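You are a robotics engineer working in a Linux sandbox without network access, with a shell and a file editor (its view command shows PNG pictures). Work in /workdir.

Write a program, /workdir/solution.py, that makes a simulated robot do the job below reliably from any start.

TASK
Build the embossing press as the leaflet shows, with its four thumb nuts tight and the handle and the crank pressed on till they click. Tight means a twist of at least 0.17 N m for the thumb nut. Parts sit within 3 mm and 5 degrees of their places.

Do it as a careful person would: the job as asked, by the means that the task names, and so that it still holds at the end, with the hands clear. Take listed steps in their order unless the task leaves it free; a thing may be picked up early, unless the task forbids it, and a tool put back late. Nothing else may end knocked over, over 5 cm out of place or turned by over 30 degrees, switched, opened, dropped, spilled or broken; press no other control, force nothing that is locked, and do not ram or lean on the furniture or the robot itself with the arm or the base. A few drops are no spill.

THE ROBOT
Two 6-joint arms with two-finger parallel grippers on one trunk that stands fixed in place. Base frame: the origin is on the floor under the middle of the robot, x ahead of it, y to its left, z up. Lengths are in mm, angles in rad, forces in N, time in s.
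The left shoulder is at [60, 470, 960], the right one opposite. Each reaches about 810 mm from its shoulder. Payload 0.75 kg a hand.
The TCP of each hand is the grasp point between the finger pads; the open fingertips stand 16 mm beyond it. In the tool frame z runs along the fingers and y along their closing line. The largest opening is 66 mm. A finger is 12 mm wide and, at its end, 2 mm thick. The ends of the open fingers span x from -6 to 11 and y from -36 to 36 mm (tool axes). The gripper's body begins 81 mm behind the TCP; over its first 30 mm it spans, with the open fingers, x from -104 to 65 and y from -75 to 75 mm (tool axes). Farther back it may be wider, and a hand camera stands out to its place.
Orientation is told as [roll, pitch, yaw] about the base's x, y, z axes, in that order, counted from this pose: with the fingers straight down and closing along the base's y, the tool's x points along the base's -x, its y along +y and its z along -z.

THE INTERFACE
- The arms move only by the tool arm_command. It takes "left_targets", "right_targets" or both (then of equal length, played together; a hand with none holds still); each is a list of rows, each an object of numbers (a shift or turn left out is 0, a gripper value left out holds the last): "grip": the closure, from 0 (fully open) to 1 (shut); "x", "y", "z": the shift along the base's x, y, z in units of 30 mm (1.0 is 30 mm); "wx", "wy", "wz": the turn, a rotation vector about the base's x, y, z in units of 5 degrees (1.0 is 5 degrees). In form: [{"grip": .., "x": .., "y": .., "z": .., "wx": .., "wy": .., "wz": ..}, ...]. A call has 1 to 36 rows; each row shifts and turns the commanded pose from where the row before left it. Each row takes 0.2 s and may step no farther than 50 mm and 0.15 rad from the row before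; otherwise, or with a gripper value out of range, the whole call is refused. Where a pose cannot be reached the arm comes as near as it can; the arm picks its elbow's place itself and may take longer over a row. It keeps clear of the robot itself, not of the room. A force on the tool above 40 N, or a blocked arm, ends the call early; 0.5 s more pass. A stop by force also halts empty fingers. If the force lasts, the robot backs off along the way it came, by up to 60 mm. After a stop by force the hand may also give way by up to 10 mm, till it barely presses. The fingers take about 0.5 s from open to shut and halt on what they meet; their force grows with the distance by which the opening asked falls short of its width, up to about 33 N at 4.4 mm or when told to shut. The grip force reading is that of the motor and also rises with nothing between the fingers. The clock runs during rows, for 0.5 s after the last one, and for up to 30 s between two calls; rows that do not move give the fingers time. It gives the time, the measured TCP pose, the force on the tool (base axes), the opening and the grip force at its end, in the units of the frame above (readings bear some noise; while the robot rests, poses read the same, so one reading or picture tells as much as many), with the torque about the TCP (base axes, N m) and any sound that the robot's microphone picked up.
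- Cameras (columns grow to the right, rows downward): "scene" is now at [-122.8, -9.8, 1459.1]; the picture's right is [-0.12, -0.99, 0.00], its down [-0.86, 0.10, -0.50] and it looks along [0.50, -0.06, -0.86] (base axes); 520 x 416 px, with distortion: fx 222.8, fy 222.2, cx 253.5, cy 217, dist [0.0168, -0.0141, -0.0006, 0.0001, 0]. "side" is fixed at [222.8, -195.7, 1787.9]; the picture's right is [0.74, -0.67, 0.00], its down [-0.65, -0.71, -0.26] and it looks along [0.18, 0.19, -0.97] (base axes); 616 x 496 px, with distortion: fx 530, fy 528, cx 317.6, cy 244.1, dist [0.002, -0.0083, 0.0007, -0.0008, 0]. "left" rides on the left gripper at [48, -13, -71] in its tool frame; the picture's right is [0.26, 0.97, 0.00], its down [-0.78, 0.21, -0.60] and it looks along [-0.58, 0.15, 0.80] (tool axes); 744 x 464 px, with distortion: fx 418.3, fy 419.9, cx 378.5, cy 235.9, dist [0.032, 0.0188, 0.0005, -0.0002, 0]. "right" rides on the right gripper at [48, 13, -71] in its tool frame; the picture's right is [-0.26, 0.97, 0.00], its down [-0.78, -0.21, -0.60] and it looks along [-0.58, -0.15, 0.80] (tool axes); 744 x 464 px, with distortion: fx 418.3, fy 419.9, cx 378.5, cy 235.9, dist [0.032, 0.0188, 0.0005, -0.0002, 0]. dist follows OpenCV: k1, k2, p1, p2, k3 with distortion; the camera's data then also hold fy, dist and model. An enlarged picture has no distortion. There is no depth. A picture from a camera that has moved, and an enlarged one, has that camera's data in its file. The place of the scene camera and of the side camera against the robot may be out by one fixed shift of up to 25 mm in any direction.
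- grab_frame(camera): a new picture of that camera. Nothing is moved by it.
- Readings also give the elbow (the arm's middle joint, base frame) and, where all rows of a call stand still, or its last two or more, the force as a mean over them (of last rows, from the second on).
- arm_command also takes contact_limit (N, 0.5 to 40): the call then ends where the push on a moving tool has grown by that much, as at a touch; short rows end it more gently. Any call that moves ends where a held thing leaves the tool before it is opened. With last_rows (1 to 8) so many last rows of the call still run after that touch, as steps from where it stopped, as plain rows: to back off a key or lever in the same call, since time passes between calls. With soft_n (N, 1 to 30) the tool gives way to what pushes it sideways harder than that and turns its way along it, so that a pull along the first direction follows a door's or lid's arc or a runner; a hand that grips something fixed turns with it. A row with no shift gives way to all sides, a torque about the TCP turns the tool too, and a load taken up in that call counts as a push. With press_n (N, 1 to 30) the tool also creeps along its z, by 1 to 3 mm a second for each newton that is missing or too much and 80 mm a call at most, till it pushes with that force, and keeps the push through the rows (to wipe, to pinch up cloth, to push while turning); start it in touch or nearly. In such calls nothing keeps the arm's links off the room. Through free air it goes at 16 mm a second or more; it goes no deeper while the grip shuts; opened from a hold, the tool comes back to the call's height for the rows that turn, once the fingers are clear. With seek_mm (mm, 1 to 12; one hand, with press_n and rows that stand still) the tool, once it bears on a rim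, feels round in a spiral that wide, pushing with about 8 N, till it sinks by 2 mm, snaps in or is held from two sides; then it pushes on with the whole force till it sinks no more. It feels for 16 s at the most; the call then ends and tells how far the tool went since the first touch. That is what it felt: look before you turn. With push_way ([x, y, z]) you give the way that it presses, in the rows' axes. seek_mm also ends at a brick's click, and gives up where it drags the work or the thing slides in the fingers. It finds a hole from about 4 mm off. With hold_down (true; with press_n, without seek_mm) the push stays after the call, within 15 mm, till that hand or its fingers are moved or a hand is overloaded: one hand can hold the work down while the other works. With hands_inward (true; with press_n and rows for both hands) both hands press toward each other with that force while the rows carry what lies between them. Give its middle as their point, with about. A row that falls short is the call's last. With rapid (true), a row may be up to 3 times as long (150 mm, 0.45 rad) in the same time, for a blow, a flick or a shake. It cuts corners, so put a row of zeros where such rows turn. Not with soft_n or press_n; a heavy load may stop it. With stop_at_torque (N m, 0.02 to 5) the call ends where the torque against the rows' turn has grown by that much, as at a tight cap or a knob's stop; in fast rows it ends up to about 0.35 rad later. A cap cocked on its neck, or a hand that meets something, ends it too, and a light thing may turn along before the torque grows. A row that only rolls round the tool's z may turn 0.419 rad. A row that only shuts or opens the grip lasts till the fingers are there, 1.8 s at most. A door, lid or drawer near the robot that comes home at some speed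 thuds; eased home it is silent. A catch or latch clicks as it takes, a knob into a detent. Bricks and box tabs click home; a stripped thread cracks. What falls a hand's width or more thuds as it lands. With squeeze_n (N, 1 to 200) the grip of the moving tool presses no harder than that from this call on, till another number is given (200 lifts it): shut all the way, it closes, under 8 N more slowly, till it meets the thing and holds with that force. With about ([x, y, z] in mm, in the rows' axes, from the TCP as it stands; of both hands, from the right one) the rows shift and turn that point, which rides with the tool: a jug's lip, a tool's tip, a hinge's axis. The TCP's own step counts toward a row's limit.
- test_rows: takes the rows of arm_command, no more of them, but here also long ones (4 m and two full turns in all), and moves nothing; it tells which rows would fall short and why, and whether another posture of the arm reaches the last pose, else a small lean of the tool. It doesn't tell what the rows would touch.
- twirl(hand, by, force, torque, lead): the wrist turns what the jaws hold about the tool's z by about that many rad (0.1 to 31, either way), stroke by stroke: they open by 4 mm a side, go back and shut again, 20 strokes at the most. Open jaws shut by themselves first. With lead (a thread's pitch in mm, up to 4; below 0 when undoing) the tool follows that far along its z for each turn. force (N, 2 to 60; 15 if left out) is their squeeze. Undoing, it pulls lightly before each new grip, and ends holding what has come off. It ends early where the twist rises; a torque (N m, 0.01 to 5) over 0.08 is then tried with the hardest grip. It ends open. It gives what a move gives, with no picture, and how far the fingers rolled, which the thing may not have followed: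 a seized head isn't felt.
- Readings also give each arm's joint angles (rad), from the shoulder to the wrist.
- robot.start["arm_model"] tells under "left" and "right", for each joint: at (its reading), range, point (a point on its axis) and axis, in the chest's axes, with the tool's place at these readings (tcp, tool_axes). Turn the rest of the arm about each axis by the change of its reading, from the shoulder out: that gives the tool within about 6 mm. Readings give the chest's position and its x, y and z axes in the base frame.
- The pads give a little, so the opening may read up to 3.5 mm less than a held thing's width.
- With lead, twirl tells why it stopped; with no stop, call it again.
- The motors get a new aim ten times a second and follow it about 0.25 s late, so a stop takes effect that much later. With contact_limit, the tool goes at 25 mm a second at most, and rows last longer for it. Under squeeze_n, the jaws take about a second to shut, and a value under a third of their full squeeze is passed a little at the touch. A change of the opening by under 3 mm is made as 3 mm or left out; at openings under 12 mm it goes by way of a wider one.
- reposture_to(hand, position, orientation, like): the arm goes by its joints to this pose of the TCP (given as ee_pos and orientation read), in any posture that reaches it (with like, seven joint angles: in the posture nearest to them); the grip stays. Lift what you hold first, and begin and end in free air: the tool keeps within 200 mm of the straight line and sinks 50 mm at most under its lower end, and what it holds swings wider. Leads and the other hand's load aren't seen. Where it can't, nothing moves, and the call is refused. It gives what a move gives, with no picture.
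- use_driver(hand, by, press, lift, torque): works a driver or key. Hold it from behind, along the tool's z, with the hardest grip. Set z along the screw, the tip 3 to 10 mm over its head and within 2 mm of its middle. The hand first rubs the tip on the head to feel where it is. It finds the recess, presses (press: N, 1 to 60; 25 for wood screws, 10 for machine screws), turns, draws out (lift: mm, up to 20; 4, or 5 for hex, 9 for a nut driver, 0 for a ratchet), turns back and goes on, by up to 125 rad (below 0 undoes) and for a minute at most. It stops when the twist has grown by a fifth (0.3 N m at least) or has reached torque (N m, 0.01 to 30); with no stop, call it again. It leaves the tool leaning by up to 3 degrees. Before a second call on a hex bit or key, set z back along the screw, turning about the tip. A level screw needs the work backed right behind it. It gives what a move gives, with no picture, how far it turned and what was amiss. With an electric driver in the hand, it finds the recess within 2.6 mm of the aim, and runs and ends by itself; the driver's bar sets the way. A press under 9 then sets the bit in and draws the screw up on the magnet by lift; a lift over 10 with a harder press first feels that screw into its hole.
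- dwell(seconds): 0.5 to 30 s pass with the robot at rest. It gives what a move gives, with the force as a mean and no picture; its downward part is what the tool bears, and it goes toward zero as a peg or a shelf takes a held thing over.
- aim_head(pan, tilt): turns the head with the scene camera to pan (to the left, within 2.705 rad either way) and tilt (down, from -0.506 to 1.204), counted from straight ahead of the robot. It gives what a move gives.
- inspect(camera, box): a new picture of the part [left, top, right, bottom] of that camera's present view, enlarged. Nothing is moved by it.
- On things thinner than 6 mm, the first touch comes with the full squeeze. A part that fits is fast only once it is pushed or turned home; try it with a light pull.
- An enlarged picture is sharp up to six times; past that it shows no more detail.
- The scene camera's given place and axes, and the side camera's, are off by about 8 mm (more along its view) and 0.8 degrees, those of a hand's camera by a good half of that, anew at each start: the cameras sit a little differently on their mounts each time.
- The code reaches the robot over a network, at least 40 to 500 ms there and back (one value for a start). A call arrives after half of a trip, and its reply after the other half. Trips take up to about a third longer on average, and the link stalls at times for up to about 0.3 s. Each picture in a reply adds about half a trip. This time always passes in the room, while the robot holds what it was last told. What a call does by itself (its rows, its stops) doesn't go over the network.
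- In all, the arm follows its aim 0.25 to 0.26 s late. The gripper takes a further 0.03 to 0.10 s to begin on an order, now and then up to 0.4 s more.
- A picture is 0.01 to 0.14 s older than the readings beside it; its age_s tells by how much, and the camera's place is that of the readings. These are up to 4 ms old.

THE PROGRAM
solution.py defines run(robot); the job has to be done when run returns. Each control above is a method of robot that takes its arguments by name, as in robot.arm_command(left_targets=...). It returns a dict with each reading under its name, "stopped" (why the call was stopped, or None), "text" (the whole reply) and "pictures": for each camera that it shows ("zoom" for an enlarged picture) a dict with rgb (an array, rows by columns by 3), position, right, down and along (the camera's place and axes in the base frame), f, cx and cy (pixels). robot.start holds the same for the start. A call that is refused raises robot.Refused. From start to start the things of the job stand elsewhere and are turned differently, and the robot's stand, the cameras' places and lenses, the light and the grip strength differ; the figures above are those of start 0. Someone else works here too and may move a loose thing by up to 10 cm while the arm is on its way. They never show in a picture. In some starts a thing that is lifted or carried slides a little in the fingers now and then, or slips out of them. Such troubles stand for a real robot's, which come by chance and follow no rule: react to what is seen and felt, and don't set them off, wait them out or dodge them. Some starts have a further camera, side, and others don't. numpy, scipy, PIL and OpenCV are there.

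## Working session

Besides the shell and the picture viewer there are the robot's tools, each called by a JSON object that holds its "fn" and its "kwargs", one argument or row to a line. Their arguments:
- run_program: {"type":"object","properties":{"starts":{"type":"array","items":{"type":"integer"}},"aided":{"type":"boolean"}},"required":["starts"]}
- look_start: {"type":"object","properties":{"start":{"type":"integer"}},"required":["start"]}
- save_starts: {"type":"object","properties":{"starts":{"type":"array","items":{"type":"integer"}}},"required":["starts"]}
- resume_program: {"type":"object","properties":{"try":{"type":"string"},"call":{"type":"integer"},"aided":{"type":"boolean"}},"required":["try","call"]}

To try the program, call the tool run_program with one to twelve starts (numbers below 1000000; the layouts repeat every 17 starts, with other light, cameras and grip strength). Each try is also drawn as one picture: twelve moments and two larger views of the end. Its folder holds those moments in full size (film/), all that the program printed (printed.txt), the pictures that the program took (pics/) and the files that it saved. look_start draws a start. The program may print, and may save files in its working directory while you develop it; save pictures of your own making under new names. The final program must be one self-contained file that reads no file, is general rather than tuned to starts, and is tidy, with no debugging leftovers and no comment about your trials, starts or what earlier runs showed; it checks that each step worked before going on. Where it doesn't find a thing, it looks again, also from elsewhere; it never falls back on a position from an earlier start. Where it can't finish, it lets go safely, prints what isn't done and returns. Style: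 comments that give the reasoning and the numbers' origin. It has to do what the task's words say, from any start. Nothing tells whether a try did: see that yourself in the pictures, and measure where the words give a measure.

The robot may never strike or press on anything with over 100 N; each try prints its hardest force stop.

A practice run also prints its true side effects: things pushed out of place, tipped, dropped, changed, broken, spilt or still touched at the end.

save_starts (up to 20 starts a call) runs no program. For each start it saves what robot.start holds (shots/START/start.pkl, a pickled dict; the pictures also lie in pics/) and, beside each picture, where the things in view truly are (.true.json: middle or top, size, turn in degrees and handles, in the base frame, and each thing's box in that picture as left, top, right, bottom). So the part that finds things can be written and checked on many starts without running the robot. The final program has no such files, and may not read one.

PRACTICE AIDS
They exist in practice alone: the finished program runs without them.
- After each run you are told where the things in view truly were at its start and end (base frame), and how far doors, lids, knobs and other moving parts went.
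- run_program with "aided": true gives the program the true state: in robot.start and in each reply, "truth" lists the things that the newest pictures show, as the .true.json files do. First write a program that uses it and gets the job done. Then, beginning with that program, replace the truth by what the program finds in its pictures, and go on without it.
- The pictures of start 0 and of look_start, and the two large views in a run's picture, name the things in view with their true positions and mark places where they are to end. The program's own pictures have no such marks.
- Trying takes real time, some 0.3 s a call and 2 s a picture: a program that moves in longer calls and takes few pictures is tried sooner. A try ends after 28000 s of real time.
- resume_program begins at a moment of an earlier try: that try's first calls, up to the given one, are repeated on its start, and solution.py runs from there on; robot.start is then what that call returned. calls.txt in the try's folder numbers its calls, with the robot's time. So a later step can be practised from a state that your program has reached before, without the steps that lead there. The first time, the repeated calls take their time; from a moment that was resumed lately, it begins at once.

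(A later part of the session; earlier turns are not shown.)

{"fn": "run_program", "kwargs": {
  "starts": [1,2,3,4,5,6,7,8]
}}

```text
start 1: the program ran to its end; ended at 8 s after 7 calls; force stops 0; side effects: none; picture: runs/007_start1/film.png
truly, at the start (base frame, mm): press base middle [580.0, -70.0, 795.0], turned -90.0 degrees; side frame middle [659.0, 300.0, 782.0], turned -90.0 degrees; side frame middle [659.0, 242.0, 782.0], turned -90.0 degrees; bronze bearing block middle [594.0, 293.0, 760.0], turned -177.0 degrees; bronze bearing block middle [573.0, 240.0, 760.0], turned -90.0 degrees; bronze bearing block middle [572.0, 178.0, 760.0], turned -90.0 degrees; bronze bearing block middle [479.0, 35.0, 754.0], turned -134.0 degrees; pressure pad middle [526.0, 293.0, 751.0], turned -158.0 degrees; pressure pad middle [507.0, 240.0, 751.0], turned -90.0 degrees; plain steel roller middle [668.0, -393.0, 762.0], turned -5.0 degrees; ribbed brass roller middle [613.0, -379.0, 762.0], turned -5.0 degrees; feed plate middle [445.0, -307.0, 766.0], turned -95.0 degrees; feed plate middle [435.0, -430.0, 766.0], turned -95.0 degrees; gear guard middle [658.0, 177.0, 784.0], turned -90.0 degrees; top bridge middle [534.0, -376.0, 759.0], turned -95.0 degrees; thumb nut middle [445.0, 302.0, 753.0], turned -90.0 degrees
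truly, at the end (base frame, mm): press base middle [580.0, -70.0, 795.0], turned -90.0 degrees; side frame middle [659.0, 300.0, 782.0], turned -90.0 degrees; side frame middle [659.0, 242.0, 782.0], turned -90.0 degrees; bronze bearing block middle [594.0, 293.0, 760.0], turned -177.0 degrees; bronze bearing block middle [573.0, 240.0, 760.0], turned -90.0 degrees; bronze bearing block middle [572.0, 178.0, 760.0], turned -90.0 degrees; bronze bearing block middle [479.0, 35.0, 754.0], turned -134.0 degrees; pressure pad middle [526.0, 293.0, 751.0], turned -158.0 degrees; pressure pad middle [507.0, 240.0, 751.0], turned -90.0 degrees; plain steel roller middle [668.0, -393.0, 762.0], turned -5.0 degrees; ribbed brass roller middle [613.0, -379.0, 762.0], turned -5.0 degrees; feed plate middle [445.0, -307.0, 766.0], turned -95.0 degrees; feed plate middle [435.0, -430.0, 766.0], turned -95.0 degrees; gear guard middle [658.0, 177.0, 784.0], turned -90.0 degrees; top bridge middle [534.0, -376.0, 759.0], turned -95.0 degrees; thumb nut middle [445.0, 302.0, 753.0], turned -90.0 degrees

start 2: the program ran to its end; ended at 9 s after 7 calls; force stops 0; side effects: none; picture: runs/007_start2/film.png
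truly, at the start (base frame, mm): press base middle [444.0, -70.0, 795.0], turned -177.0 degrees; side frame middle [553.0, 292.0, 782.0], turned -90.0 degrees; side frame middle [553.0, 234.0, 782.0], turned -90.0 degrees; bronze bearing block middle [467.0, 293.0, 760.0], turned -90.0 degrees; bronze bearing block middle [467.0, 231.0, 760.0], turned -90.0 degrees; bronze bearing block middle [450.0, 170.0, 760.0], turned -168.0 degrees; bronze bearing block middle [467.0, 107.0, 760.0], turned -90.0 degrees; pressure pad middle [401.0, 293.0, 751.0], turned -90.0 degrees; pressure pad middle [385.0, 204.0, 751.0], turned 163.0 degrees; plain steel roller middle [580.0, -401.0, 762.0], turned -1.0 degrees; ribbed brass roller middle [524.0, -391.0, 762.0], turned -1.0 degrees; feed plate middle [315.0, -305.0, 764.0], turned -132.0 degrees; feed plate middle [314.0, -454.0, 764.0], turned 33.0 degrees; gear guard middle [553.0, 170.0, 784.0], turned -90.0 degrees; top bridge middle [444.0, -394.0, 759.0], turned -91.0 degrees; thumb nut middle [339.0, 293.0, 753.0], turned -90.0 degrees
truly, at the end (base frame, mm): press base middle [444.0, -70.0, 795.0], turned -177.0 degrees; side frame middle [553.0, 292.0, 782.0], turned -90.0 degrees; side frame middle [553.0, 234.0, 782.0], turned -90.0 degrees; bronze bearing block middle [467.0, 293.0, 760.0], turned -90.0 degrees; bronze bearing block middle [467.0, 231.0, 760.0], turned -90.0 degrees; bronze bearing block middle [450.0, 170.0, 760.0], turned -168.0 degrees; bronze bearing block middle [467.0, 107.0, 760.0], turned -90.0 degrees; pressure pad middle [401.0, 293.0, 751.0], turned -90.0 degrees; pressure pad middle [385.0, 204.0, 751.0], turned 163.0 degrees; plain steel roller middle [580.0, -401.0,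 762.0], turned -1.0 degrees; ribbed brass roller middle [524.0, -391.0, 762.0], turned -1.0 degrees; feed plate middle [315.0, -305.0, 764.0], turned -132.0 degrees; feed plate middle [314.0, -454.0, 764.0], turned 33.0 degrees; gear guard middle [553.0, 170.0, 784.0], turned -90.0 degrees; top bridge middle [444.0, -394.0, 759.0], turned -91.0 degrees; thumb nut middle [339.0, 293.0, 753.0], turned -90.0 degrees

start 3: the program ran to its end; ended at 8 s after 7 calls; force stops 0; side effects: none; picture: runs/007_start3/film.png
truly, at the start (base frame, mm): press base middle [468.0, -57.0, 795.0], turned -83.0 degrees; side frame middle [547.0, 339.0, 782.0], turned -89.0 degrees; side frame middle [548.0, 281.0, 782.0], turned -89.0 degrees; bronze bearing block middle [461.0, 338.0, 760.0], turned -89.0 degrees; bronze bearing block middle [462.0, 276.0, 760.0], turned -89.0 degrees; bronze bearing block middle [472.0, 228.0, 760.0], turned 93.0 degrees; bronze bearing block middle [375.0, 86.0, 754.0], turned 44.0 degrees; pressure pad middle [395.0, 337.0, 751.0], turned -89.0 degrees; pressure pad middle [396.0, 275.0, 751.0], turned -89.0 degrees; plain steel roller middle [577.0, -330.0, 762.0], turned -1.0 degrees; ribbed brass roller middle [521.0, -319.0, 762.0], turned -1.0 degrees; feed plate middle [349.0, -257.0, 766.0], turned -91.0 degrees; feed plate middle [337.0, -453.0, 764.0], turned -57.0 degrees; gear guard middle [550.0, 217.0, 784.0], turned -89.0 degrees; top bridge middle [442.0, -321.0, 759.0], turned -91.0 degrees; thumb nut middle [333.0, 336.0, 753.0], turned -89.0 degrees
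truly, at the end (base frame, mm): press base middle [468.0, -57.0, 795.0], turned -83.0 degrees; side frame middle [547.0, 339.0, 782.0], turned -89.0 degrees; side frame middle [548.0, 281.0, 782.0], turned -89.0 degrees; bronze bearing block middle [461.0, 338.0, 760.0], turned -89.0 degrees; bronze bearing block middle [462.0, 276.0, 760.0], turned -89.0 degrees; bronze bearing block middle [472.0, 228.0, 760.0], turned 93.0 degrees; bronze bearing block middle [375.0, 86.0, 754.0], turned 44.0 degrees; pressure pad middle [395.0, 337.0, 751.0], turned -89.0 degrees; pressure pad middle [396.0, 275.0, 751.0], turned -89.0 degrees; plain steel roller middle [577.0, -330.0, 762.0], turned -1.0 degrees; ribbed brass roller middle [521.0, -319.0, 762.0], turned -1.0 degrees; feed plate middle [349.0, -257.0, 766.0], turned -91.0 degrees; feed plate middle [337.0, -453.0, 764.0], turned -57.0 degrees; gear guard middle [550.0, 217.0, 784.0], turned -89.0 degrees; top bridge middle [442.0, -321.0, 759.0], turned -91.0 degrees; thumb nut middle [333.0, 336.0, 753.0], turned -89.0 degrees

start 4: the program ran to its end; ended at 9 s after 7 calls; force stops 0; side effects: none; picture: runs/007_start4/film.png
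truly, at the start (base frame, mm): press base middle [475.0, -64.0, 795.0], turned -89.0 degrees; side frame middle [553.0, 292.0, 782.0], turned -90.0 degrees; side frame middle [553.0, 234.0, 782.0], turned -90.0 degrees; bronze bearing block middle [467.0, 293.0, 760.0], turned -90.0 degrees; bronze bearing block middle [449.0, 221.0, 760.0], turned -162.0 degrees; bronze bearing block middle [467.0, 169.0, 760.0], turned -90.0 degrees; bronze bearing block middle [372.0, 22.0, 754.0], turned 32.0 degrees; pressure pad middle [413.0, 291.0, 751.0], turned -36.0 degrees; pressure pad middle [391.0, 203.0, 751.0], turned -87.0 degrees; plain steel roller middle [576.0, -386.0, 762.0], turned 0.0 degrees; ribbed brass roller middle [520.0, -376.0, 762.0], turned 0.0 degrees; feed plate middle [302.0, -327.0, 764.0], turned -62.0 degrees; feed plate middle [328.0, -466.0, 766.0], turned -66.0 degrees; gear guard middle [553.0, 170.0, 784.0], turned -90.0 degrees; top bridge middle [441.0, -380.0, 759.0], turned -90.0 degrees; thumb nut middle [351.0, 294.0, 753.0], turned 28.0 degrees
truly, at the end (base frame, mm): press base middle [475.0, -64.0, 795.0], turned -89.0 degrees; side frame middle [553.0, 292.0, 782.0], turned -90.0 degrees; side frame middle [553.0, 234.0, 782.0], turned -90.0 degrees; bronze bearing block middle [467.0, 293.0, 760.0], turned -90.0 degrees; bronze bearing block middle [449.0, 221.0, 760.0], turned -162.0 degrees; bronze bearing block middle [467.0, 169.0, 760.0], turned -90.0 degrees; bronze bearing block middle [372.0, 22.0, 754.0], turned 32.0 degrees; pressure pad middle [413.0, 291.0, 751.0], turned -36.0 degrees; pressure pad middle [391.0, 203.0, 751.0], turned -87.0 degrees; plain steel roller middle [576.0, -386.0, 762.0], turned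 0.0 degrees; ribbed brass roller middle [520.0, -376.0, 762.0], turned 0.0 degrees; feed plate middle [302.0, -327.0, 764.0], turned -62.0 degrees; feed plate middle [328.0, -466.0, 766.0], turned -66.0 degrees; gear guard middle [553.0, 170.0, 784.0], turned -90.0 degrees; top bridge middle [441.0, -380.0, 759.0], turned -90.0 degrees; thumb nut middle [351.0, 294.0, 753.0], turned 28.0 degrees

start 5: the program ran to its end; ended at 7 s after 7 calls; force stops 0; side effects: none; picture: runs/007_start5/film.png
truly, at the start (base frame, mm): press base middle [394.0, -17.0, 795.0], turned -8.0 degrees; side frame middle [550.0, 349.0, 782.0], turned -91.0 degrees; side frame middle [549.0, 291.0, 782.0], turned -91.0 degrees; bronze bearing block middle [464.0, 352.0, 760.0], turned -91.0 degrees; bronze bearing block middle [462.0, 290.0, 760.0], turned -91.0 degrees; bronze bearing block middle [451.0, 225.0, 760.0], turned -146.0 degrees; bronze bearing block middle [465.0, 93.0, 754.0], turned -102.0 degrees; pressure pad middle [394.0, 343.0, 751.0], turned -162.0 degrees; pressure pad middle [397.0, 292.0, 751.0], turned -91.0 degrees; plain steel roller middle [579.0, -353.0, 762.0], turned -1.0 degrees; ribbed brass roller middle [523.0, -343.0, 762.0], turned -1.0 degrees; feed plate middle [350.0, -284.0, 766.0], turned -91.0 degrees; feed plate middle [308.0, -407.0, 764.0], turned 57.0 degrees; gear guard middle [547.0, 227.0, 784.0], turned -91.0 degrees; top bridge middle [443.0, -346.0, 759.0], turned -91.0 degrees; thumb nut middle [336.0, 355.0, 753.0], turned -91.0 degrees
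truly, at the end (base frame, mm): press base middle [394.0, -17.0, 795.0], turned -8.0 degrees; side frame middle [550.0, 349.0, 782.0], turned -91.0 degrees; side frame middle [549.0, 291.0, 782.0], turned -91.0 degrees; bronze bearing block middle [464.0, 352.0, 760.0], turned -91.0 degrees; bronze bearing block middle [462.0, 290.0, 760.0], turned -91.0 degrees; bronze bearing block middle [451.0, 225.0, 760.0], turned -146.0 degrees; bronze bearing block middle [465.0, 93.0, 754.0], turned -102.0 degrees; pressure pad middle [394.0, 343.0, 751.0], turned -162.0 degrees; pressure pad middle [397.0, 292.0, 751.0], turned -91.0 degrees; plain steel roller middle [579.0, -353.0, 762.0], turned -1.0 degrees; ribbed brass roller middle [523.0, -343.0, 762.0], turned -1.0 degrees; feed plate middle [350.0, -284.0, 766.0], turned -91.0 degrees; feed plate middle [308.0, -407.0, 764.0], turned 57.0 degrees; gear guard middle [547.0, 227.0, 784.0], turned -91.0 degrees; top bridge middle [443.0, -346.0, 759.0], turned -91.0 degrees; thumb nut middle [336.0, 355.0, 753.0], turned -91.0 degrees

start 6: the program ran to its end; ended at 8 s after 7 calls; force stops 0; side effects: none; picture: runs/007_start6/film.png
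truly, at the start (base frame, mm): press base middle [480.0, -58.0, 795.0], turned -125.0 degrees; side frame middle [602.0, 352.0, 782.0], turned -88.0 degrees; side frame middle [605.0, 294.0, 782.0], turned -88.0 degrees; bronze bearing block middle [516.0, 350.0, 760.0], turned -88.0 degrees; bronze bearing block middle [519.0, 288.0, 760.0], turned -88.0 degrees; bronze bearing block middle [516.0, 242.0, 760.0], turned -57.0 degrees; bronze bearing block middle [443.0, 97.0, 754.0], turned -55.0 degrees; pressure pad middle [451.0, 347.0, 751.0], turned -88.0 degrees; pressure pad middle [453.0, 285.0, 751.0], turned -88.0 degrees; plain steel roller middle [627.0, -332.0, 762.0], turned 3.0 degrees; ribbed brass roller middle [571.0, -326.0, 762.0], turned 3.0 degrees; feed plate middle [395.0, -277.0, 766.0], turned -87.0 degrees; feed plate middle [401.0, -401.0, 766.0], turned -87.0 degrees; gear guard middle [607.0, 230.0, 784.0], turned -88.0 degrees; top bridge middle [492.0, -334.0, 759.0], turned -87.0 degrees; thumb nut middle [389.0, 345.0, 753.0], turned -88.0 degrees
truly, at the end (base frame, mm): press base middle [480.0, -58.0, 795.0], turned -125.0 degrees; side frame middle [602.0, 352.0, 782.0], turned -88.0 degrees; side frame middle [605.0, 294.0, 782.0], turned -88.0 degrees; bronze bearing block middle [516.0, 350.0, 760.0], turned -88.0 degrees; bronze bearing block middle [519.0, 288.0, 760.0], turned -88.0 degrees; bronze bearing block middle [516.0, 242.0, 760.0], turned -57.0 degrees; bronze bearing block middle [443.0, 97.0, 754.0], turned -55.0 degrees; pressure pad middle [451.0, 347.0, 751.0], turned -88.0 degrees; pressure pad middle [453.0, 285.0, 751.0], turned -88.0 degrees; plain steel roller middle [627.0, -332.0, 762.0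], turned 3.0 degrees; ribbed brass roller middle [571.0, -326.0, 762.0], turned 3.0 degrees; feed plate middle [395.0, -277.0, 766.0], turned -87.0 degrees; feed plate middle [401.0, -401.0, 766.0], turned -87.0 degrees; gear guard middle [607.0, 230.0, 784.0], turned -88.0 degrees; top bridge middle [492.0, -334.0, 759.0], turned -87.0 degrees; thumb nut middle [389.0, 345.0, 753.0], turned -88.0 degrees

start 7: the program ran to its end; ended at 7 s after 7 calls; force stops 0; side effects: none; picture: runs/007_start7/film.png
truly, at the start (base frame, mm): press base middle [458.0, -17.0, 795.0], turned 39.0 degrees; side frame middle [607.0, 334.0, 782.0], turned -90.0 degrees; side frame middle [607.0, 276.0, 782.0], turned -90.0 degrees; bronze bearing block middle [521.0, 336.0, 760.0], turned -90.0 degrees; bronze bearing block middle [510.0, 262.0, 760.0], turned -135.0 degrees; bronze bearing block middle [521.0, 212.0, 760.0], turned -90.0 degrees; bronze bearing block middle [521.0, 150.0, 760.0], turned -90.0 degrees; pressure pad middle [455.0, 336.0, 751.0], turned -90.0 degrees; pressure pad middle [455.0, 274.0, 751.0], turned -90.0 degrees; plain steel roller middle [631.0, -314.0, 762.0], turned 1.0 degrees; ribbed brass roller middle [574.0, -306.0, 762.0], turned 1.0 degrees; feed plate middle [400.0, -252.0, 766.0], turned -89.0 degrees; feed plate middle [379.0, -391.0, 764.0], turned 159.0 degrees; gear guard middle [607.0, 212.0, 784.0], turned -90.0 degrees; top bridge middle [495.0, -311.0, 759.0], turned -89.0 degrees; thumb nut middle [398.0, 315.0, 753.0], turned 96.0 degrees
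truly, at the end (base frame, mm): press base middle [458.0, -17.0, 795.0], turned 39.0 degrees; side frame middle [607.0, 334.0, 782.0], turned -90.0 degrees; side frame middle [607.0, 276.0, 782.0], turned -90.0 degrees; bronze bearing block middle [521.0, 336.0, 760.0], turned -90.0 degrees; bronze bearing block middle [510.0, 262.0, 760.0], turned -135.0 degrees; bronze bearing block middle [521.0, 212.0, 760.0], turned -90.0 degrees; bronze bearing block middle [521.0, 150.0, 760.0], turned -90.0 degrees; pressure pad middle [455.0, 336.0, 751.0], turned -90.0 degrees; pressure pad middle [455.0, 274.0, 751.0], turned -90.0 degrees; plain steel roller middle [631.0, -314.0, 762.0], turned 1.0 degrees; ribbed brass roller middle [574.0, -306.0, 762.0], turned 1.0 degrees; feed plate middle [400.0, -252.0, 766.0], turned -89.0 degrees; feed plate middle [379.0, -391.0, 764.0], turned 159.0 degrees; gear guard middle [607.0, 212.0, 784.0], turned -90.0 degrees; top bridge middle [495.0, -311.0, 759.0], turned -89.0 degrees; thumb nut middle [398.0, 315.0, 753.0], turned 96.0 degrees

start 8: the program ran to its end; ended at 10 s after 7 calls; force stops 0; side effects: none; picture: runs/007_start8/film.png
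truly, at the start (base frame, mm): press base middle [480.0, -20.0, 795.0], turned -90.0 degrees; side frame middle [553.0, 342.0, 782.0], turned -90.0 degrees; side frame middle [553.0, 284.0, 782.0], turned -90.0 degrees; bronze bearing block middle [451.0, 353.0, 760.0], turned -33.0 degrees; bronze bearing block middle [457.0, 298.0, 760.0], turned 160.0 degrees; bronze bearing block middle [467.0, 219.0, 760.0], turned -90.0 degrees; bronze bearing block middle [375.0, 19.0, 754.0], turned 99.0 degrees; pressure pad middle [401.0, 343.0, 751.0], turned -90.0 degrees; pressure pad middle [401.0, 281.0, 751.0], turned -90.0 degrees; plain steel roller middle [577.0, -345.0, 762.0], turned -1.0 degrees; ribbed brass roller middle [522.0, -334.0, 762.0], turned -1.0 degrees; feed plate middle [349.0, -273.0, 766.0], turned -91.0 degrees; feed plate middle [282.0, -413.0, 760.0], turned 77.0 degrees; gear guard middle [553.0, 220.0, 784.0], turned -90.0 degrees; top bridge middle [442.0, -336.0, 759.0], turned -91.0 degrees; thumb nut middle [339.0, 343.0, 753.0], turned -90.0 degrees
truly, at the end (base frame, mm): press base middle [480.0, -20.0, 795.0], turned -90.0 degrees; side frame middle [553.0, 342.0, 782.0], turned -90.0 degrees; side frame middle [553.0, 284.0, 782.0], turned -90.0 degrees; bronze bearing block middle [451.0, 353.0, 760.0], turned -33.0 degrees; bronze bearing block middle [457.0, 298.0, 760.0], turned 160.0 degrees; bronze bearing block middle [467.0, 219.0, 760.0], turned -90.0 degrees; bronze bearing block middle [375.0, 19.0, 754.0], turned 99.0 degrees; pressure pad middle [401.0, 343.0, 751.0], turned -90.0 degrees; pressure pad middle [401.0, 281.0, 751.0], turned -90.0 degrees; plain steel roller middle [577.0, -345.0, 762.0], turned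 -1.0 degrees; ribbed brass roller middle [522.0, -334.0, 762.0], turned -1.0 degrees; feed plate middle [349.0, -273.0, 766.0], turned -91.0 degrees; feed plate middle [282.0, -413.0, 760.0], turned 77.0 degrees; gear guard middle [553.0, 220.0, 784.0], turned -90.0 degrees; top bridge middle [442.0, -336.0, 759.0], turned -91.0 degrees; thumb nut middle [339.0, 343.0, 753.0], turned -90.0 degrees
```

{"fn": "run_program", "kwargs": {
  "starts": [9,10,11,12,13,14,15,16,17]
}}

```text
start 9: the program ran to its end; ended at 8 s after 7 calls; force stops 0; side effects: none; picture: runs/008_start9/film.png
truly, at the start (base frame, mm): press base middle [476.0, -101.0, 795.0], turned -95.0 degrees; side frame middle [553.0, 292.0, 782.0], turned -90.0 degrees; side frame middle [553.0, 234.0, 782.0], turned -90.0 degrees; bronze bearing block middle [455.0, 288.0, 760.0], turned -7.0 degrees; bronze bearing block middle [467.0, 231.0, 760.0], turned -90.0 degrees; bronze bearing block middle [467.0, 169.0, 760.0], turned -90.0 degrees; bronze bearing block middle [415.0, 38.0, 754.0], turned -93.0 degrees; pressure pad middle [401.0, 293.0, 751.0], turned -90.0 degrees; pressure pad middle [401.0, 231.0, 751.0], turned -90.0 degrees; plain steel roller middle [576.0, -385.0, 762.0], turned 0.0 degrees; ribbed brass roller middle [520.0, -376.0, 762.0], turned 0.0 degrees; feed plate middle [317.0, -328.0, 764.0], turned 1.0 degrees; feed plate middle [347.0, -442.0, 766.0], turned -90.0 degrees; gear guard middle [553.0, 170.0, 784.0], turned -90.0 degrees; top bridge middle [441.0, -380.0, 759.0], turned -90.0 degrees; thumb nut middle [339.0, 293.0, 753.0], turned -90.0 degrees
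truly, at the end (base frame, mm): press base middle [476.0, -101.0, 795.0], turned -95.0 degrees; side frame middle [553.0, 292.0, 782.0], turned -90.0 degrees; side frame middle [553.0, 234.0, 782.0], turned -90.0 degrees; bronze bearing block middle [455.0, 288.0, 760.0], turned -7.0 degrees; bronze bearing block middle [467.0, 231.0, 760.0], turned -90.0 degrees; bronze bearing block middle [467.0, 169.0, 760.0], turned -90.0 degrees; bronze bearing block middle [415.0, 38.0, 754.0], turned -93.0 degrees; pressure pad middle [401.0, 293.0, 751.0], turned -90.0 degrees; pressure pad middle [401.0, 231.0, 751.0], turned -90.0 degrees; plain steel roller middle [576.0, -385.0, 762.0], turned 0.0 degrees; ribbed brass roller middle [520.0, -376.0, 762.0], turned 0.0 degrees; feed plate middle [317.0, -328.0, 764.0], turned 1.0 degrees; feed plate middle [347.0, -442.0, 766.0], turned -90.0 degrees; gear guard middle [553.0, 170.0, 784.0], turned -90.0 degrees; top bridge middle [441.0, -380.0, 759.0], turned -90.0 degrees; thumb nut middle [339.0, 293.0, 753.0], turned -90.0 degrees

start 10: the program ran to its end; ended at 7 s after 7 calls; force stops 0; side effects: none; picture: runs/008_start10/film.png
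truly, at the start (base frame, mm): press base middle [440.0, -60.0, 795.0], turned 71.0 degrees; side frame middle [553.0, 342.0, 782.0], turned -90.0 degrees; side frame middle [553.0, 284.0, 782.0], turned -90.0 degrees; bronze bearing block middle [467.0, 343.0, 760.0], turned -90.0 degrees; bronze bearing block middle [467.0, 281.0, 760.0], turned -90.0 degrees; bronze bearing block middle [467.0, 219.0, 760.0], turned -90.0 degrees; bronze bearing block middle [467.0, 157.0, 760.0], turned -90.0 degrees; pressure pad middle [401.0, 343.0, 751.0], turned -90.0 degrees; pressure pad middle [401.0, 281.0, 751.0], turned -90.0 degrees; plain steel roller middle [573.0, -329.0, 762.0], turned 4.0 degrees; ribbed brass roller middle [517.0, -323.0, 762.0], turned 4.0 degrees; feed plate middle [307.0, -344.0, 764.0], turned 46.0 degrees; feed plate middle [410.0, -486.0, 764.0], turned -108.0 degrees; gear guard middle [553.0, 220.0, 784.0], turned -90.0 degrees; top bridge middle [438.0, -333.0, 759.0], turned -86.0 degrees; thumb nut middle [333.0, 361.0, 753.0], turned -38.0 degrees
truly, at the end (base frame, mm): press base middle [440.0, -60.0, 795.0], turned 71.0 degrees; side frame middle [553.0, 342.0, 782.0], turned -90.0 degrees; side frame middle [553.0, 284.0, 782.0], turned -90.0 degrees; bronze bearing block middle [467.0, 343.0, 760.0], turned -90.0 degrees; bronze bearing block middle [467.0, 281.0, 760.0], turned -90.0 degrees; bronze bearing block middle [467.0, 219.0, 760.0], turned -90.0 degrees; bronze bearing block middle [467.0, 157.0, 760.0], turned -90.0 degrees; pressure pad middle [401.0, 343.0, 751.0], turned -90.0 degrees; pressure pad middle [401.0, 281.0, 751.0], turned -90.0 degrees; plain steel roller middle [573.0, -329.0, 762.0],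 turned 4.0 degrees; ribbed brass roller middle [517.0, -323.0, 762.0], turned 4.0 degrees; feed plate middle [307.0, -344.0, 764.0], turned 46.0 degrees; feed plate middle [410.0, -486.0, 764.0], turned -108.0 degrees; gear guard middle [553.0, 220.0, 784.0], turned -90.0 degrees; top bridge middle [438.0, -333.0, 759.0], turned -86.0 degrees; thumb nut middle [333.0, 361.0, 753.0], turned -38.0 degrees

start 11: the program ran to its end; ended at 7 s after 7 calls; force stops 0; side effects: none; picture: runs/008_start11/film.png
truly, at the start (base frame, mm): press base middle [502.0, -17.0, 795.0], turned 122.0 degrees; side frame middle [653.0, 342.0, 782.0], turned -90.0 degrees; side frame middle [653.0, 284.0, 782.0], turned -90.0 degrees; bronze bearing block middle [567.0, 343.0, 760.0], turned -90.0 degrees; bronze bearing block middle [543.0, 283.0, 760.0], turned 2.0 degrees; bronze bearing block middle [567.0, 219.0, 760.0], turned -90.0 degrees; bronze bearing block middle [578.0, 166.0, 760.0], turned -57.0 degrees; pressure pad middle [501.0, 343.0, 751.0], turned -90.0 degrees; pressure pad middle [501.0, 281.0, 751.0], turned -90.0 degrees; plain steel roller middle [676.0, -335.0, 762.0], turned 0.0 degrees; ribbed brass roller middle [620.0, -326.0, 762.0], turned 0.0 degrees; feed plate middle [406.0, -273.0, 764.0], turned 28.0 degrees; feed plate middle [440.0, -475.0, 760.0], turned -4.0 degrees; gear guard middle [653.0, 220.0, 784.0], turned -90.0 degrees; top bridge middle [541.0, -330.0, 759.0], turned -90.0 degrees; thumb nut middle [439.0, 343.0, 753.0], turned -90.0 degrees
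truly, at the end (base frame, mm): press base middle [502.0, -17.0, 795.0], turned 122.0 degrees; side frame middle [653.0, 342.0, 782.0], turned -90.0 degrees; side frame middle [653.0, 284.0, 782.0], turned -90.0 degrees; bronze bearing block middle [567.0, 343.0, 760.0], turned -90.0 degrees; bronze bearing block middle [543.0, 283.0, 760.0], turned 2.0 degrees; bronze bearing block middle [567.0, 219.0, 760.0], turned -90.0 degrees; bronze bearing block middle [578.0, 166.0, 760.0], turned -57.0 degrees; pressure pad middle [501.0, 343.0, 751.0], turned -90.0 degrees; pressure pad middle [501.0, 281.0, 751.0], turned -90.0 degrees; plain steel roller middle [676.0, -335.0, 762.0], turned 0.0 degrees; ribbed brass roller middle [620.0, -326.0, 762.0], turned 0.0 degrees; feed plate middle [406.0, -273.0, 764.0], turned 28.0 degrees; feed plate middle [440.0, -475.0, 760.0], turned -4.0 degrees; gear guard middle [653.0, 220.0, 784.0], turned -90.0 degrees; top bridge middle [541.0, -330.0, 759.0], turned -90.0 degrees; thumb nut middle [439.0, 343.0, 753.0], turned -90.0 degrees

start 12: the program ran to its end; ended at 8 s after 7 calls; force stops 0; side effects: none; picture: runs/008_start12/film.png
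truly, at the start (base frame, mm): press base middle [448.0, -46.0, 795.0], turned -87.0 degrees; side frame middle [553.0, 342.0, 782.0], turned -90.0 degrees; side frame middle [553.0, 284.0, 782.0], turned -90.0 degrees; bronze bearing block middle [467.0, 343.0, 760.0], turned -90.0 degrees; bronze bearing block middle [453.0, 285.0, 760.0], turned 117.0 degrees; bronze bearing block middle [467.0, 219.0, 760.0], turned -90.0 degrees; bronze bearing block middle [467.0, 157.0, 760.0], turned -90.0 degrees; pressure pad middle [417.0, 355.0, 751.0], turned -32.0 degrees; pressure pad middle [401.0, 281.0, 751.0], turned -90.0 degrees; plain steel roller middle [572.0, -311.0, 762.0], turned 6.0 degrees; ribbed brass roller middle [515.0, -307.0, 762.0], turned 6.0 degrees; feed plate middle [319.0, -303.0, 764.0], turned -173.0 degrees; feed plate middle [343.0, -439.0, 764.0], turned -54.0 degrees; gear guard middle [553.0, 220.0, 784.0], turned -90.0 degrees; top bridge middle [437.0, -318.0, 759.0], turned -84.0 degrees; thumb nut middle [339.0, 343.0, 753.0], turned -90.0 degrees
truly, at the end (base frame, mm): press base middle [448.0, -46.0, 795.0], turned -87.0 degrees; side frame middle [553.0, 342.0, 782.0], turned -90.0 degrees; side frame middle [553.0, 284.0, 782.0], turned -90.0 degrees; bronze bearing block middle [467.0, 343.0, 760.0], turned -90.0 degrees; bronze bearing block middle [453.0, 285.0, 760.0], turned 117.0 degrees; bronze bearing block middle [467.0, 219.0, 760.0], turned -90.0 degrees; bronze bearing block middle [467.0, 157.0, 760.0], turned -90.0 degrees; pressure pad middle [417.0, 355.0, 751.0], turned -32.0 degrees; pressure pad middle [401.0, 281.0, 751.0], turned -90.0 degrees; plain steel roller middle [572.0, -311.0, 762.0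], turned 6.0 degrees; ribbed brass roller middle [515.0, -307.0, 762.0], turned 6.0 degrees; feed plate middle [319.0, -303.0, 764.0], turned -173.0 degrees; feed plate middle [343.0, -439.0, 764.0], turned -54.0 degrees; gear guard middle [553.0, 220.0, 784.0], turned -90.0 degrees; top bridge middle [437.0, -318.0, 759.0], turned -84.0 degrees; thumb nut middle [339.0, 343.0, 753.0], turned -90.0 degrees

start 13: the program ran to its end; ended at 8 s after 7 calls; force stops 0; side effects: none; picture: runs/008_start13/film.png
truly, at the start (base frame, mm): press base middle [391.0, -59.0, 795.0], turned -106.0 degrees; side frame middle [553.0, 292.0, 782.0], turned -90.0 degrees; side frame middle [553.0, 234.0, 782.0], turned -90.0 degrees; bronze bearing block middle [467.0, 293.0, 760.0], turned -90.0 degrees; bronze bearing block middle [465.0, 217.0, 760.0], turned -178.0 degrees; bronze bearing block middle [467.0, 169.0, 760.0], turned -90.0 degrees; bronze bearing block middle [467.0, 107.0, 760.0], turned -90.0 degrees; pressure pad middle [336.0, 268.0, 751.0], turned -126.0 degrees; pressure pad middle [391.0, 250.0, 751.0], turned 33.0 degrees; plain steel roller middle [576.0, -393.0, 762.0], turned -3.0 degrees; ribbed brass roller middle [520.0, -380.0, 762.0], turned -3.0 degrees; feed plate middle [300.0, -310.0, 764.0], turned -65.0 degrees; feed plate middle [336.0, -454.0, 766.0], turned 72.0 degrees; gear guard middle [553.0, 170.0, 784.0], turned -90.0 degrees; top bridge middle [441.0, -380.0, 759.0], turned -93.0 degrees; thumb nut middle [330.0, 211.0, 753.0], turned 148.0 degrees
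truly, at the end (base frame, mm): press base middle [391.0, -59.0, 795.0], turned -106.0 degrees; side frame middle [553.0, 292.0, 782.0], turned -90.0 degrees; side frame middle [553.0, 234.0, 782.0], turned -90.0 degrees; bronze bearing block middle [467.0, 293.0, 760.0], turned -90.0 degrees; bronze bearing block middle [465.0, 217.0, 760.0], turned -178.0 degrees; bronze bearing block middle [467.0, 169.0, 760.0], turned -90.0 degrees; bronze bearing block middle [467.0, 107.0, 760.0], turned -90.0 degrees; pressure pad middle [336.0, 268.0, 751.0], turned -126.0 degrees; pressure pad middle [391.0, 250.0, 751.0], turned 33.0 degrees; plain steel roller middle [576.0, -393.0, 762.0], turned -3.0 degrees; ribbed brass roller middle [520.0, -380.0, 762.0], turned -3.0 degrees; feed plate middle [300.0, -310.0, 764.0], turned -65.0 degrees; feed plate middle [336.0, -454.0, 766.0], turned 72.0 degrees; gear guard middle [553.0, 170.0, 784.0], turned -90.0 degrees; top bridge middle [441.0, -380.0, 759.0], turned -93.0 degrees; thumb nut middle [330.0, 211.0, 753.0], turned 148.0 degrees

start 14: the program ran to its end; ended at 7 s after 7 calls; force stops 0; side effects: none; picture: runs/008_start14/film.png
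truly, at the start (base frame, mm): press base middle [475.0, -28.0, 795.0], turned -89.0 degrees; side frame middle [553.0, 342.0, 782.0], turned -90.0 degrees; side frame middle [553.0, 284.0, 782.0], turned -90.0 degrees; bronze bearing block middle [471.0, 313.0, 760.0], turned 58.0 degrees; bronze bearing block middle [414.0, 239.0, 760.0], turned -89.0 degrees; bronze bearing block middle [467.0, 219.0, 760.0], turned -90.0 degrees; bronze bearing block middle [375.0, 28.0, 754.0], turned -143.0 degrees; pressure pad middle [401.0, 343.0, 751.0], turned -90.0 degrees; pressure pad middle [401.0, 281.0, 751.0], turned -90.0 degrees; plain steel roller middle [564.0, -333.0, 762.0], turned 1.0 degrees; ribbed brass roller middle [508.0, -324.0, 762.0], turned 1.0 degrees; feed plate middle [331.0, -247.0, 766.0], turned -118.0 degrees; feed plate middle [330.0, -455.0, 764.0], turned 119.0 degrees; gear guard middle [553.0, 220.0, 784.0], turned -90.0 degrees; top bridge middle [429.0, -329.0, 759.0], turned -89.0 degrees; thumb nut middle [339.0, 343.0, 753.0], turned -90.0 degrees
truly, at the end (base frame, mm): press base middle [475.0, -28.0, 795.0], turned -89.0 degrees; side frame middle [553.0, 342.0, 782.0], turned -90.0 degrees; side frame middle [553.0, 284.0, 782.0], turned -90.0 degrees; bronze bearing block middle [471.0, 313.0, 760.0], turned 58.0 degrees; bronze bearing block middle [414.0, 239.0, 760.0], turned -89.0 degrees; bronze bearing block middle [467.0, 219.0, 760.0], turned -90.0 degrees; bronze bearing block middle [375.0, 28.0, 754.0], turned -143.0 degrees; pressure pad middle [401.0, 343.0, 751.0], turned -90.0 degrees; pressure pad middle [401.0, 281.0, 751.0], turned -90.0 degrees; plain steel roller middle [564.0, -333.0, 762.0],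 turned 1.0 degrees; ribbed brass roller middle [508.0, -324.0, 762.0], turned 1.0 degrees; feed plate middle [331.0, -247.0, 766.0], turned -118.0 degrees; feed plate middle [330.0, -455.0, 764.0], turned 119.0 degrees; gear guard middle [553.0, 220.0, 784.0], turned -90.0 degrees; top bridge middle [429.0, -329.0, 759.0], turned -89.0 degrees; thumb nut middle [339.0, 343.0, 753.0], turned -90.0 degrees

start 15: the program ran to its end; ended at 7 s after 7 calls; force stops 0; side effects: none; picture: runs/008_start15/film.png
truly, at the start (base frame, mm): press base middle [431.0, -12.0, 795.0], turned 76.0 degrees; side frame middle [545.0, 347.0, 782.0], turned -91.0 degrees; side frame middle [544.0, 289.0, 782.0], turned -91.0 degrees; bronze bearing block middle [459.0, 349.0, 760.0], turned -91.0 degrees; bronze bearing block middle [458.0, 287.0, 760.0], turned -91.0 degrees; bronze bearing block middle [457.0, 225.0, 760.0], turned -91.0 degrees; bronze bearing block middle [456.0, 163.0, 760.0], turned -91.0 degrees; pressure pad middle [393.0, 350.0, 751.0], turned -91.0 degrees; pressure pad middle [392.0, 288.0, 751.0], turned -91.0 degrees; plain steel roller middle [561.0, -305.0, 762.0], turned -1.0 degrees; ribbed brass roller middle [505.0, -294.0, 762.0], turned -1.0 degrees; feed plate middle [342.0, -301.0, 766.0], turned -89.0 degrees; feed plate middle [343.0, -424.0, 764.0], turned 17.0 degrees; gear guard middle [543.0, 225.0, 784.0], turned -91.0 degrees; top bridge middle [425.0, -296.0, 759.0], turned -91.0 degrees; thumb nut middle [331.0, 351.0, 753.0], turned -91.0 degrees
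truly, at the end (base frame, mm): press base middle [431.0, -12.0, 795.0], turned 76.0 degrees; side frame middle [545.0, 347.0, 782.0], turned -91.0 degrees; side frame middle [544.0, 289.0, 782.0], turned -91.0 degrees; bronze bearing block middle [459.0, 349.0, 760.0], turned -91.0 degrees; bronze bearing block middle [458.0, 287.0, 760.0], turned -91.0 degrees; bronze bearing block middle [457.0, 225.0, 760.0], turned -91.0 degrees; bronze bearing block middle [456.0, 163.0, 760.0], turned -91.0 degrees; pressure pad middle [393.0, 350.0, 751.0], turned -91.0 degrees; pressure pad middle [392.0, 288.0, 751.0], turned -91.0 degrees; plain steel roller middle [561.0, -305.0, 762.0], turned -1.0 degrees; ribbed brass roller middle [505.0, -294.0, 762.0], turned -1.0 degrees; feed plate middle [342.0, -301.0, 766.0], turned -89.0 degrees; feed plate middle [343.0, -424.0, 764.0], turned 17.0 degrees; gear guard middle [543.0, 225.0, 784.0], turned -91.0 degrees; top bridge middle [425.0, -296.0, 759.0], turned -91.0 degrees; thumb nut middle [331.0, 351.0, 753.0], turned -91.0 degrees

start 16: the program ran to its end; ended at 7 s after 7 calls; force stops 0; side effects: none; picture: runs/008_start16/film.png
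truly, at the start (base frame, mm): press base middle [433.0, -138.0, 795.0], turned 29.0 degrees; side frame middle [555.0, 242.0, 782.0], turned -89.0 degrees; side frame middle [556.0, 184.0, 782.0], turned -89.0 degrees; bronze bearing block middle [454.0, 245.0, 760.0], turned 39.0 degrees; bronze bearing block middle [470.0, 179.0, 760.0], turned -89.0 degrees; bronze bearing block middle [471.0, 117.0, 760.0], turned -89.0 degrees; bronze bearing block middle [473.0, 55.0, 760.0], turned -89.0 degrees; pressure pad middle [403.0, 239.0, 751.0], turned -89.0 degrees; pressure pad middle [404.0, 177.0, 751.0], turned -89.0 degrees; plain steel roller middle [575.0, -429.0, 762.0], turned -3.0 degrees; ribbed brass roller middle [520.0, -417.0, 762.0], turned -3.0 degrees; feed plate middle [313.0, -353.0, 764.0], turned 47.0 degrees; feed plate middle [335.0, -535.0, 764.0], turned -53.0 degrees; gear guard middle [557.0, 119.0, 784.0], turned -89.0 degrees; top bridge middle [440.0, -417.0, 759.0], turned -93.0 degrees; thumb nut middle [341.0, 238.0, 753.0], turned -89.0 degrees
truly, at the end (base frame, mm): press base middle [433.0, -138.0, 795.0], turned 29.0 degrees; side frame middle [555.0, 242.0, 782.0], turned -89.0 degrees; side frame middle [556.0, 184.0, 782.0], turned -89.0 degrees; bronze bearing block middle [454.0, 245.0, 760.0], turned 39.0 degrees; bronze bearing block middle [470.0, 179.0, 760.0], turned -89.0 degrees; bronze bearing block middle [471.0, 117.0, 760.0], turned -89.0 degrees; bronze bearing block middle [473.0, 55.0, 760.0], turned -89.0 degrees; pressure pad middle [403.0, 239.0, 751.0], turned -89.0 degrees; pressure pad middle [404.0, 177.0, 751.0], turned -89.0 degrees; plain steel roller middle [575.0, -429.0, 762.0], turned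 -3.0 degrees; ribbed brass roller middle [520.0, -417.0, 762.0], turned -3.0 degrees; feed plate middle [313.0, -353.0, 764.0], turned 47.0 degrees; feed plate middle [335.0, -535.0, 764.0], turned -53.0 degrees; gear guard middle [557.0, 119.0, 784.0], turned -89.0 degrees; top bridge middle [440.0, -417.0, 759.0], turned -93.0 degrees; thumb nut middle [341.0, 238.0, 753.0], turned -89.0 degrees

start 17: the program ran to its end; ended at 9 s after 7 calls; force stops 0; side effects: none; picture: runs/008_start17/film.png
truly, at the start (base frame, mm): press base middle [516.0, -57.0, 795.0], turned -13.0 degrees; side frame middle [603.0, 342.0, 782.0], turned -90.0 degrees; side frame middle [603.0, 284.0, 782.0], turned -90.0 degrees; bronze bearing block middle [533.0, 343.0, 760.0], turned -126.0 degrees; bronze bearing block middle [517.0, 281.0, 760.0], turned -90.0 degrees; bronze bearing block middle [517.0, 219.0, 760.0], turned -90.0 degrees; bronze bearing block middle [432.0, 60.0, 754.0], turned 80.0 degrees; pressure pad middle [451.0, 343.0, 751.0], turned -90.0 degrees; pressure pad middle [451.0, 281.0, 751.0], turned -90.0 degrees; plain steel roller middle [626.0, -335.0, 762.0], turned 0.0 degrees; ribbed brass roller middle [570.0, -326.0, 762.0], turned 0.0 degrees; feed plate middle [397.0, -268.0, 766.0], turned -90.0 degrees; feed plate middle [343.0, -406.0, 764.0], turned -4.0 degrees; gear guard middle [603.0, 220.0, 784.0], turned -90.0 degrees; top bridge middle [491.0, -330.0, 759.0], turned -90.0 degrees; thumb nut middle [389.0, 343.0, 753.0], turned -90.0 degrees
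truly, at the end (base frame, mm): press base middle [516.0, -57.0, 795.0], turned -13.0 degrees; side frame middle [603.0, 342.0, 782.0], turned -90.0 degrees; side frame middle [603.0, 284.0, 782.0], turned -90.0 degrees; bronze bearing block middle [533.0, 343.0, 760.0], turned -126.0 degrees; bronze bearing block middle [517.0, 281.0, 760.0], turned -90.0 degrees; bronze bearing block middle [517.0, 219.0, 760.0], turned -90.0 degrees; bronze bearing block middle [432.0, 60.0, 754.0], turned 80.0 degrees; pressure pad middle [451.0, 343.0, 751.0], turned -90.0 degrees; pressure pad middle [451.0, 281.0, 751.0], turned -90.0 degrees; plain steel roller middle [626.0, -335.0, 762.0], turned 0.0 degrees; ribbed brass roller middle [570.0, -326.0, 762.0], turned 0.0 degrees; feed plate middle [397.0, -268.0, 766.0], turned -90.0 degrees; feed plate middle [343.0, -406.0, 764.0], turned -4.0 degrees; gear guard middle [603.0, 220.0, 784.0], turned -90.0 degrees; top bridge middle [491.0, -330.0, 759.0], turned -90.0 degrees; thumb nut middle [389.0, 343.0, 753.0], turned -90.0 degrees
```

```bash
cd /workdir; python3 - <<'E'
import glob,cv2,numpy as np
ims=[]
for s in range(1,17):
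    d=sorted(glob.glob(f'runs/*_start{s}/survey.pkl'))[-1][:-10]
    i=cv2.imread(sorted(glob.glob(d+'pics/*zoom.png'))[0])[:,40:]
    cv2.putText(i,str(s),(5,30),0,1,(0,0,255),2); ims.append(i[:416])
cv2.imwrite('v/a.png',np.vstack([np.hstack(ims[i:i+4]) for i in (0,4,8,12)]))
E
```

```text
(no output)
```

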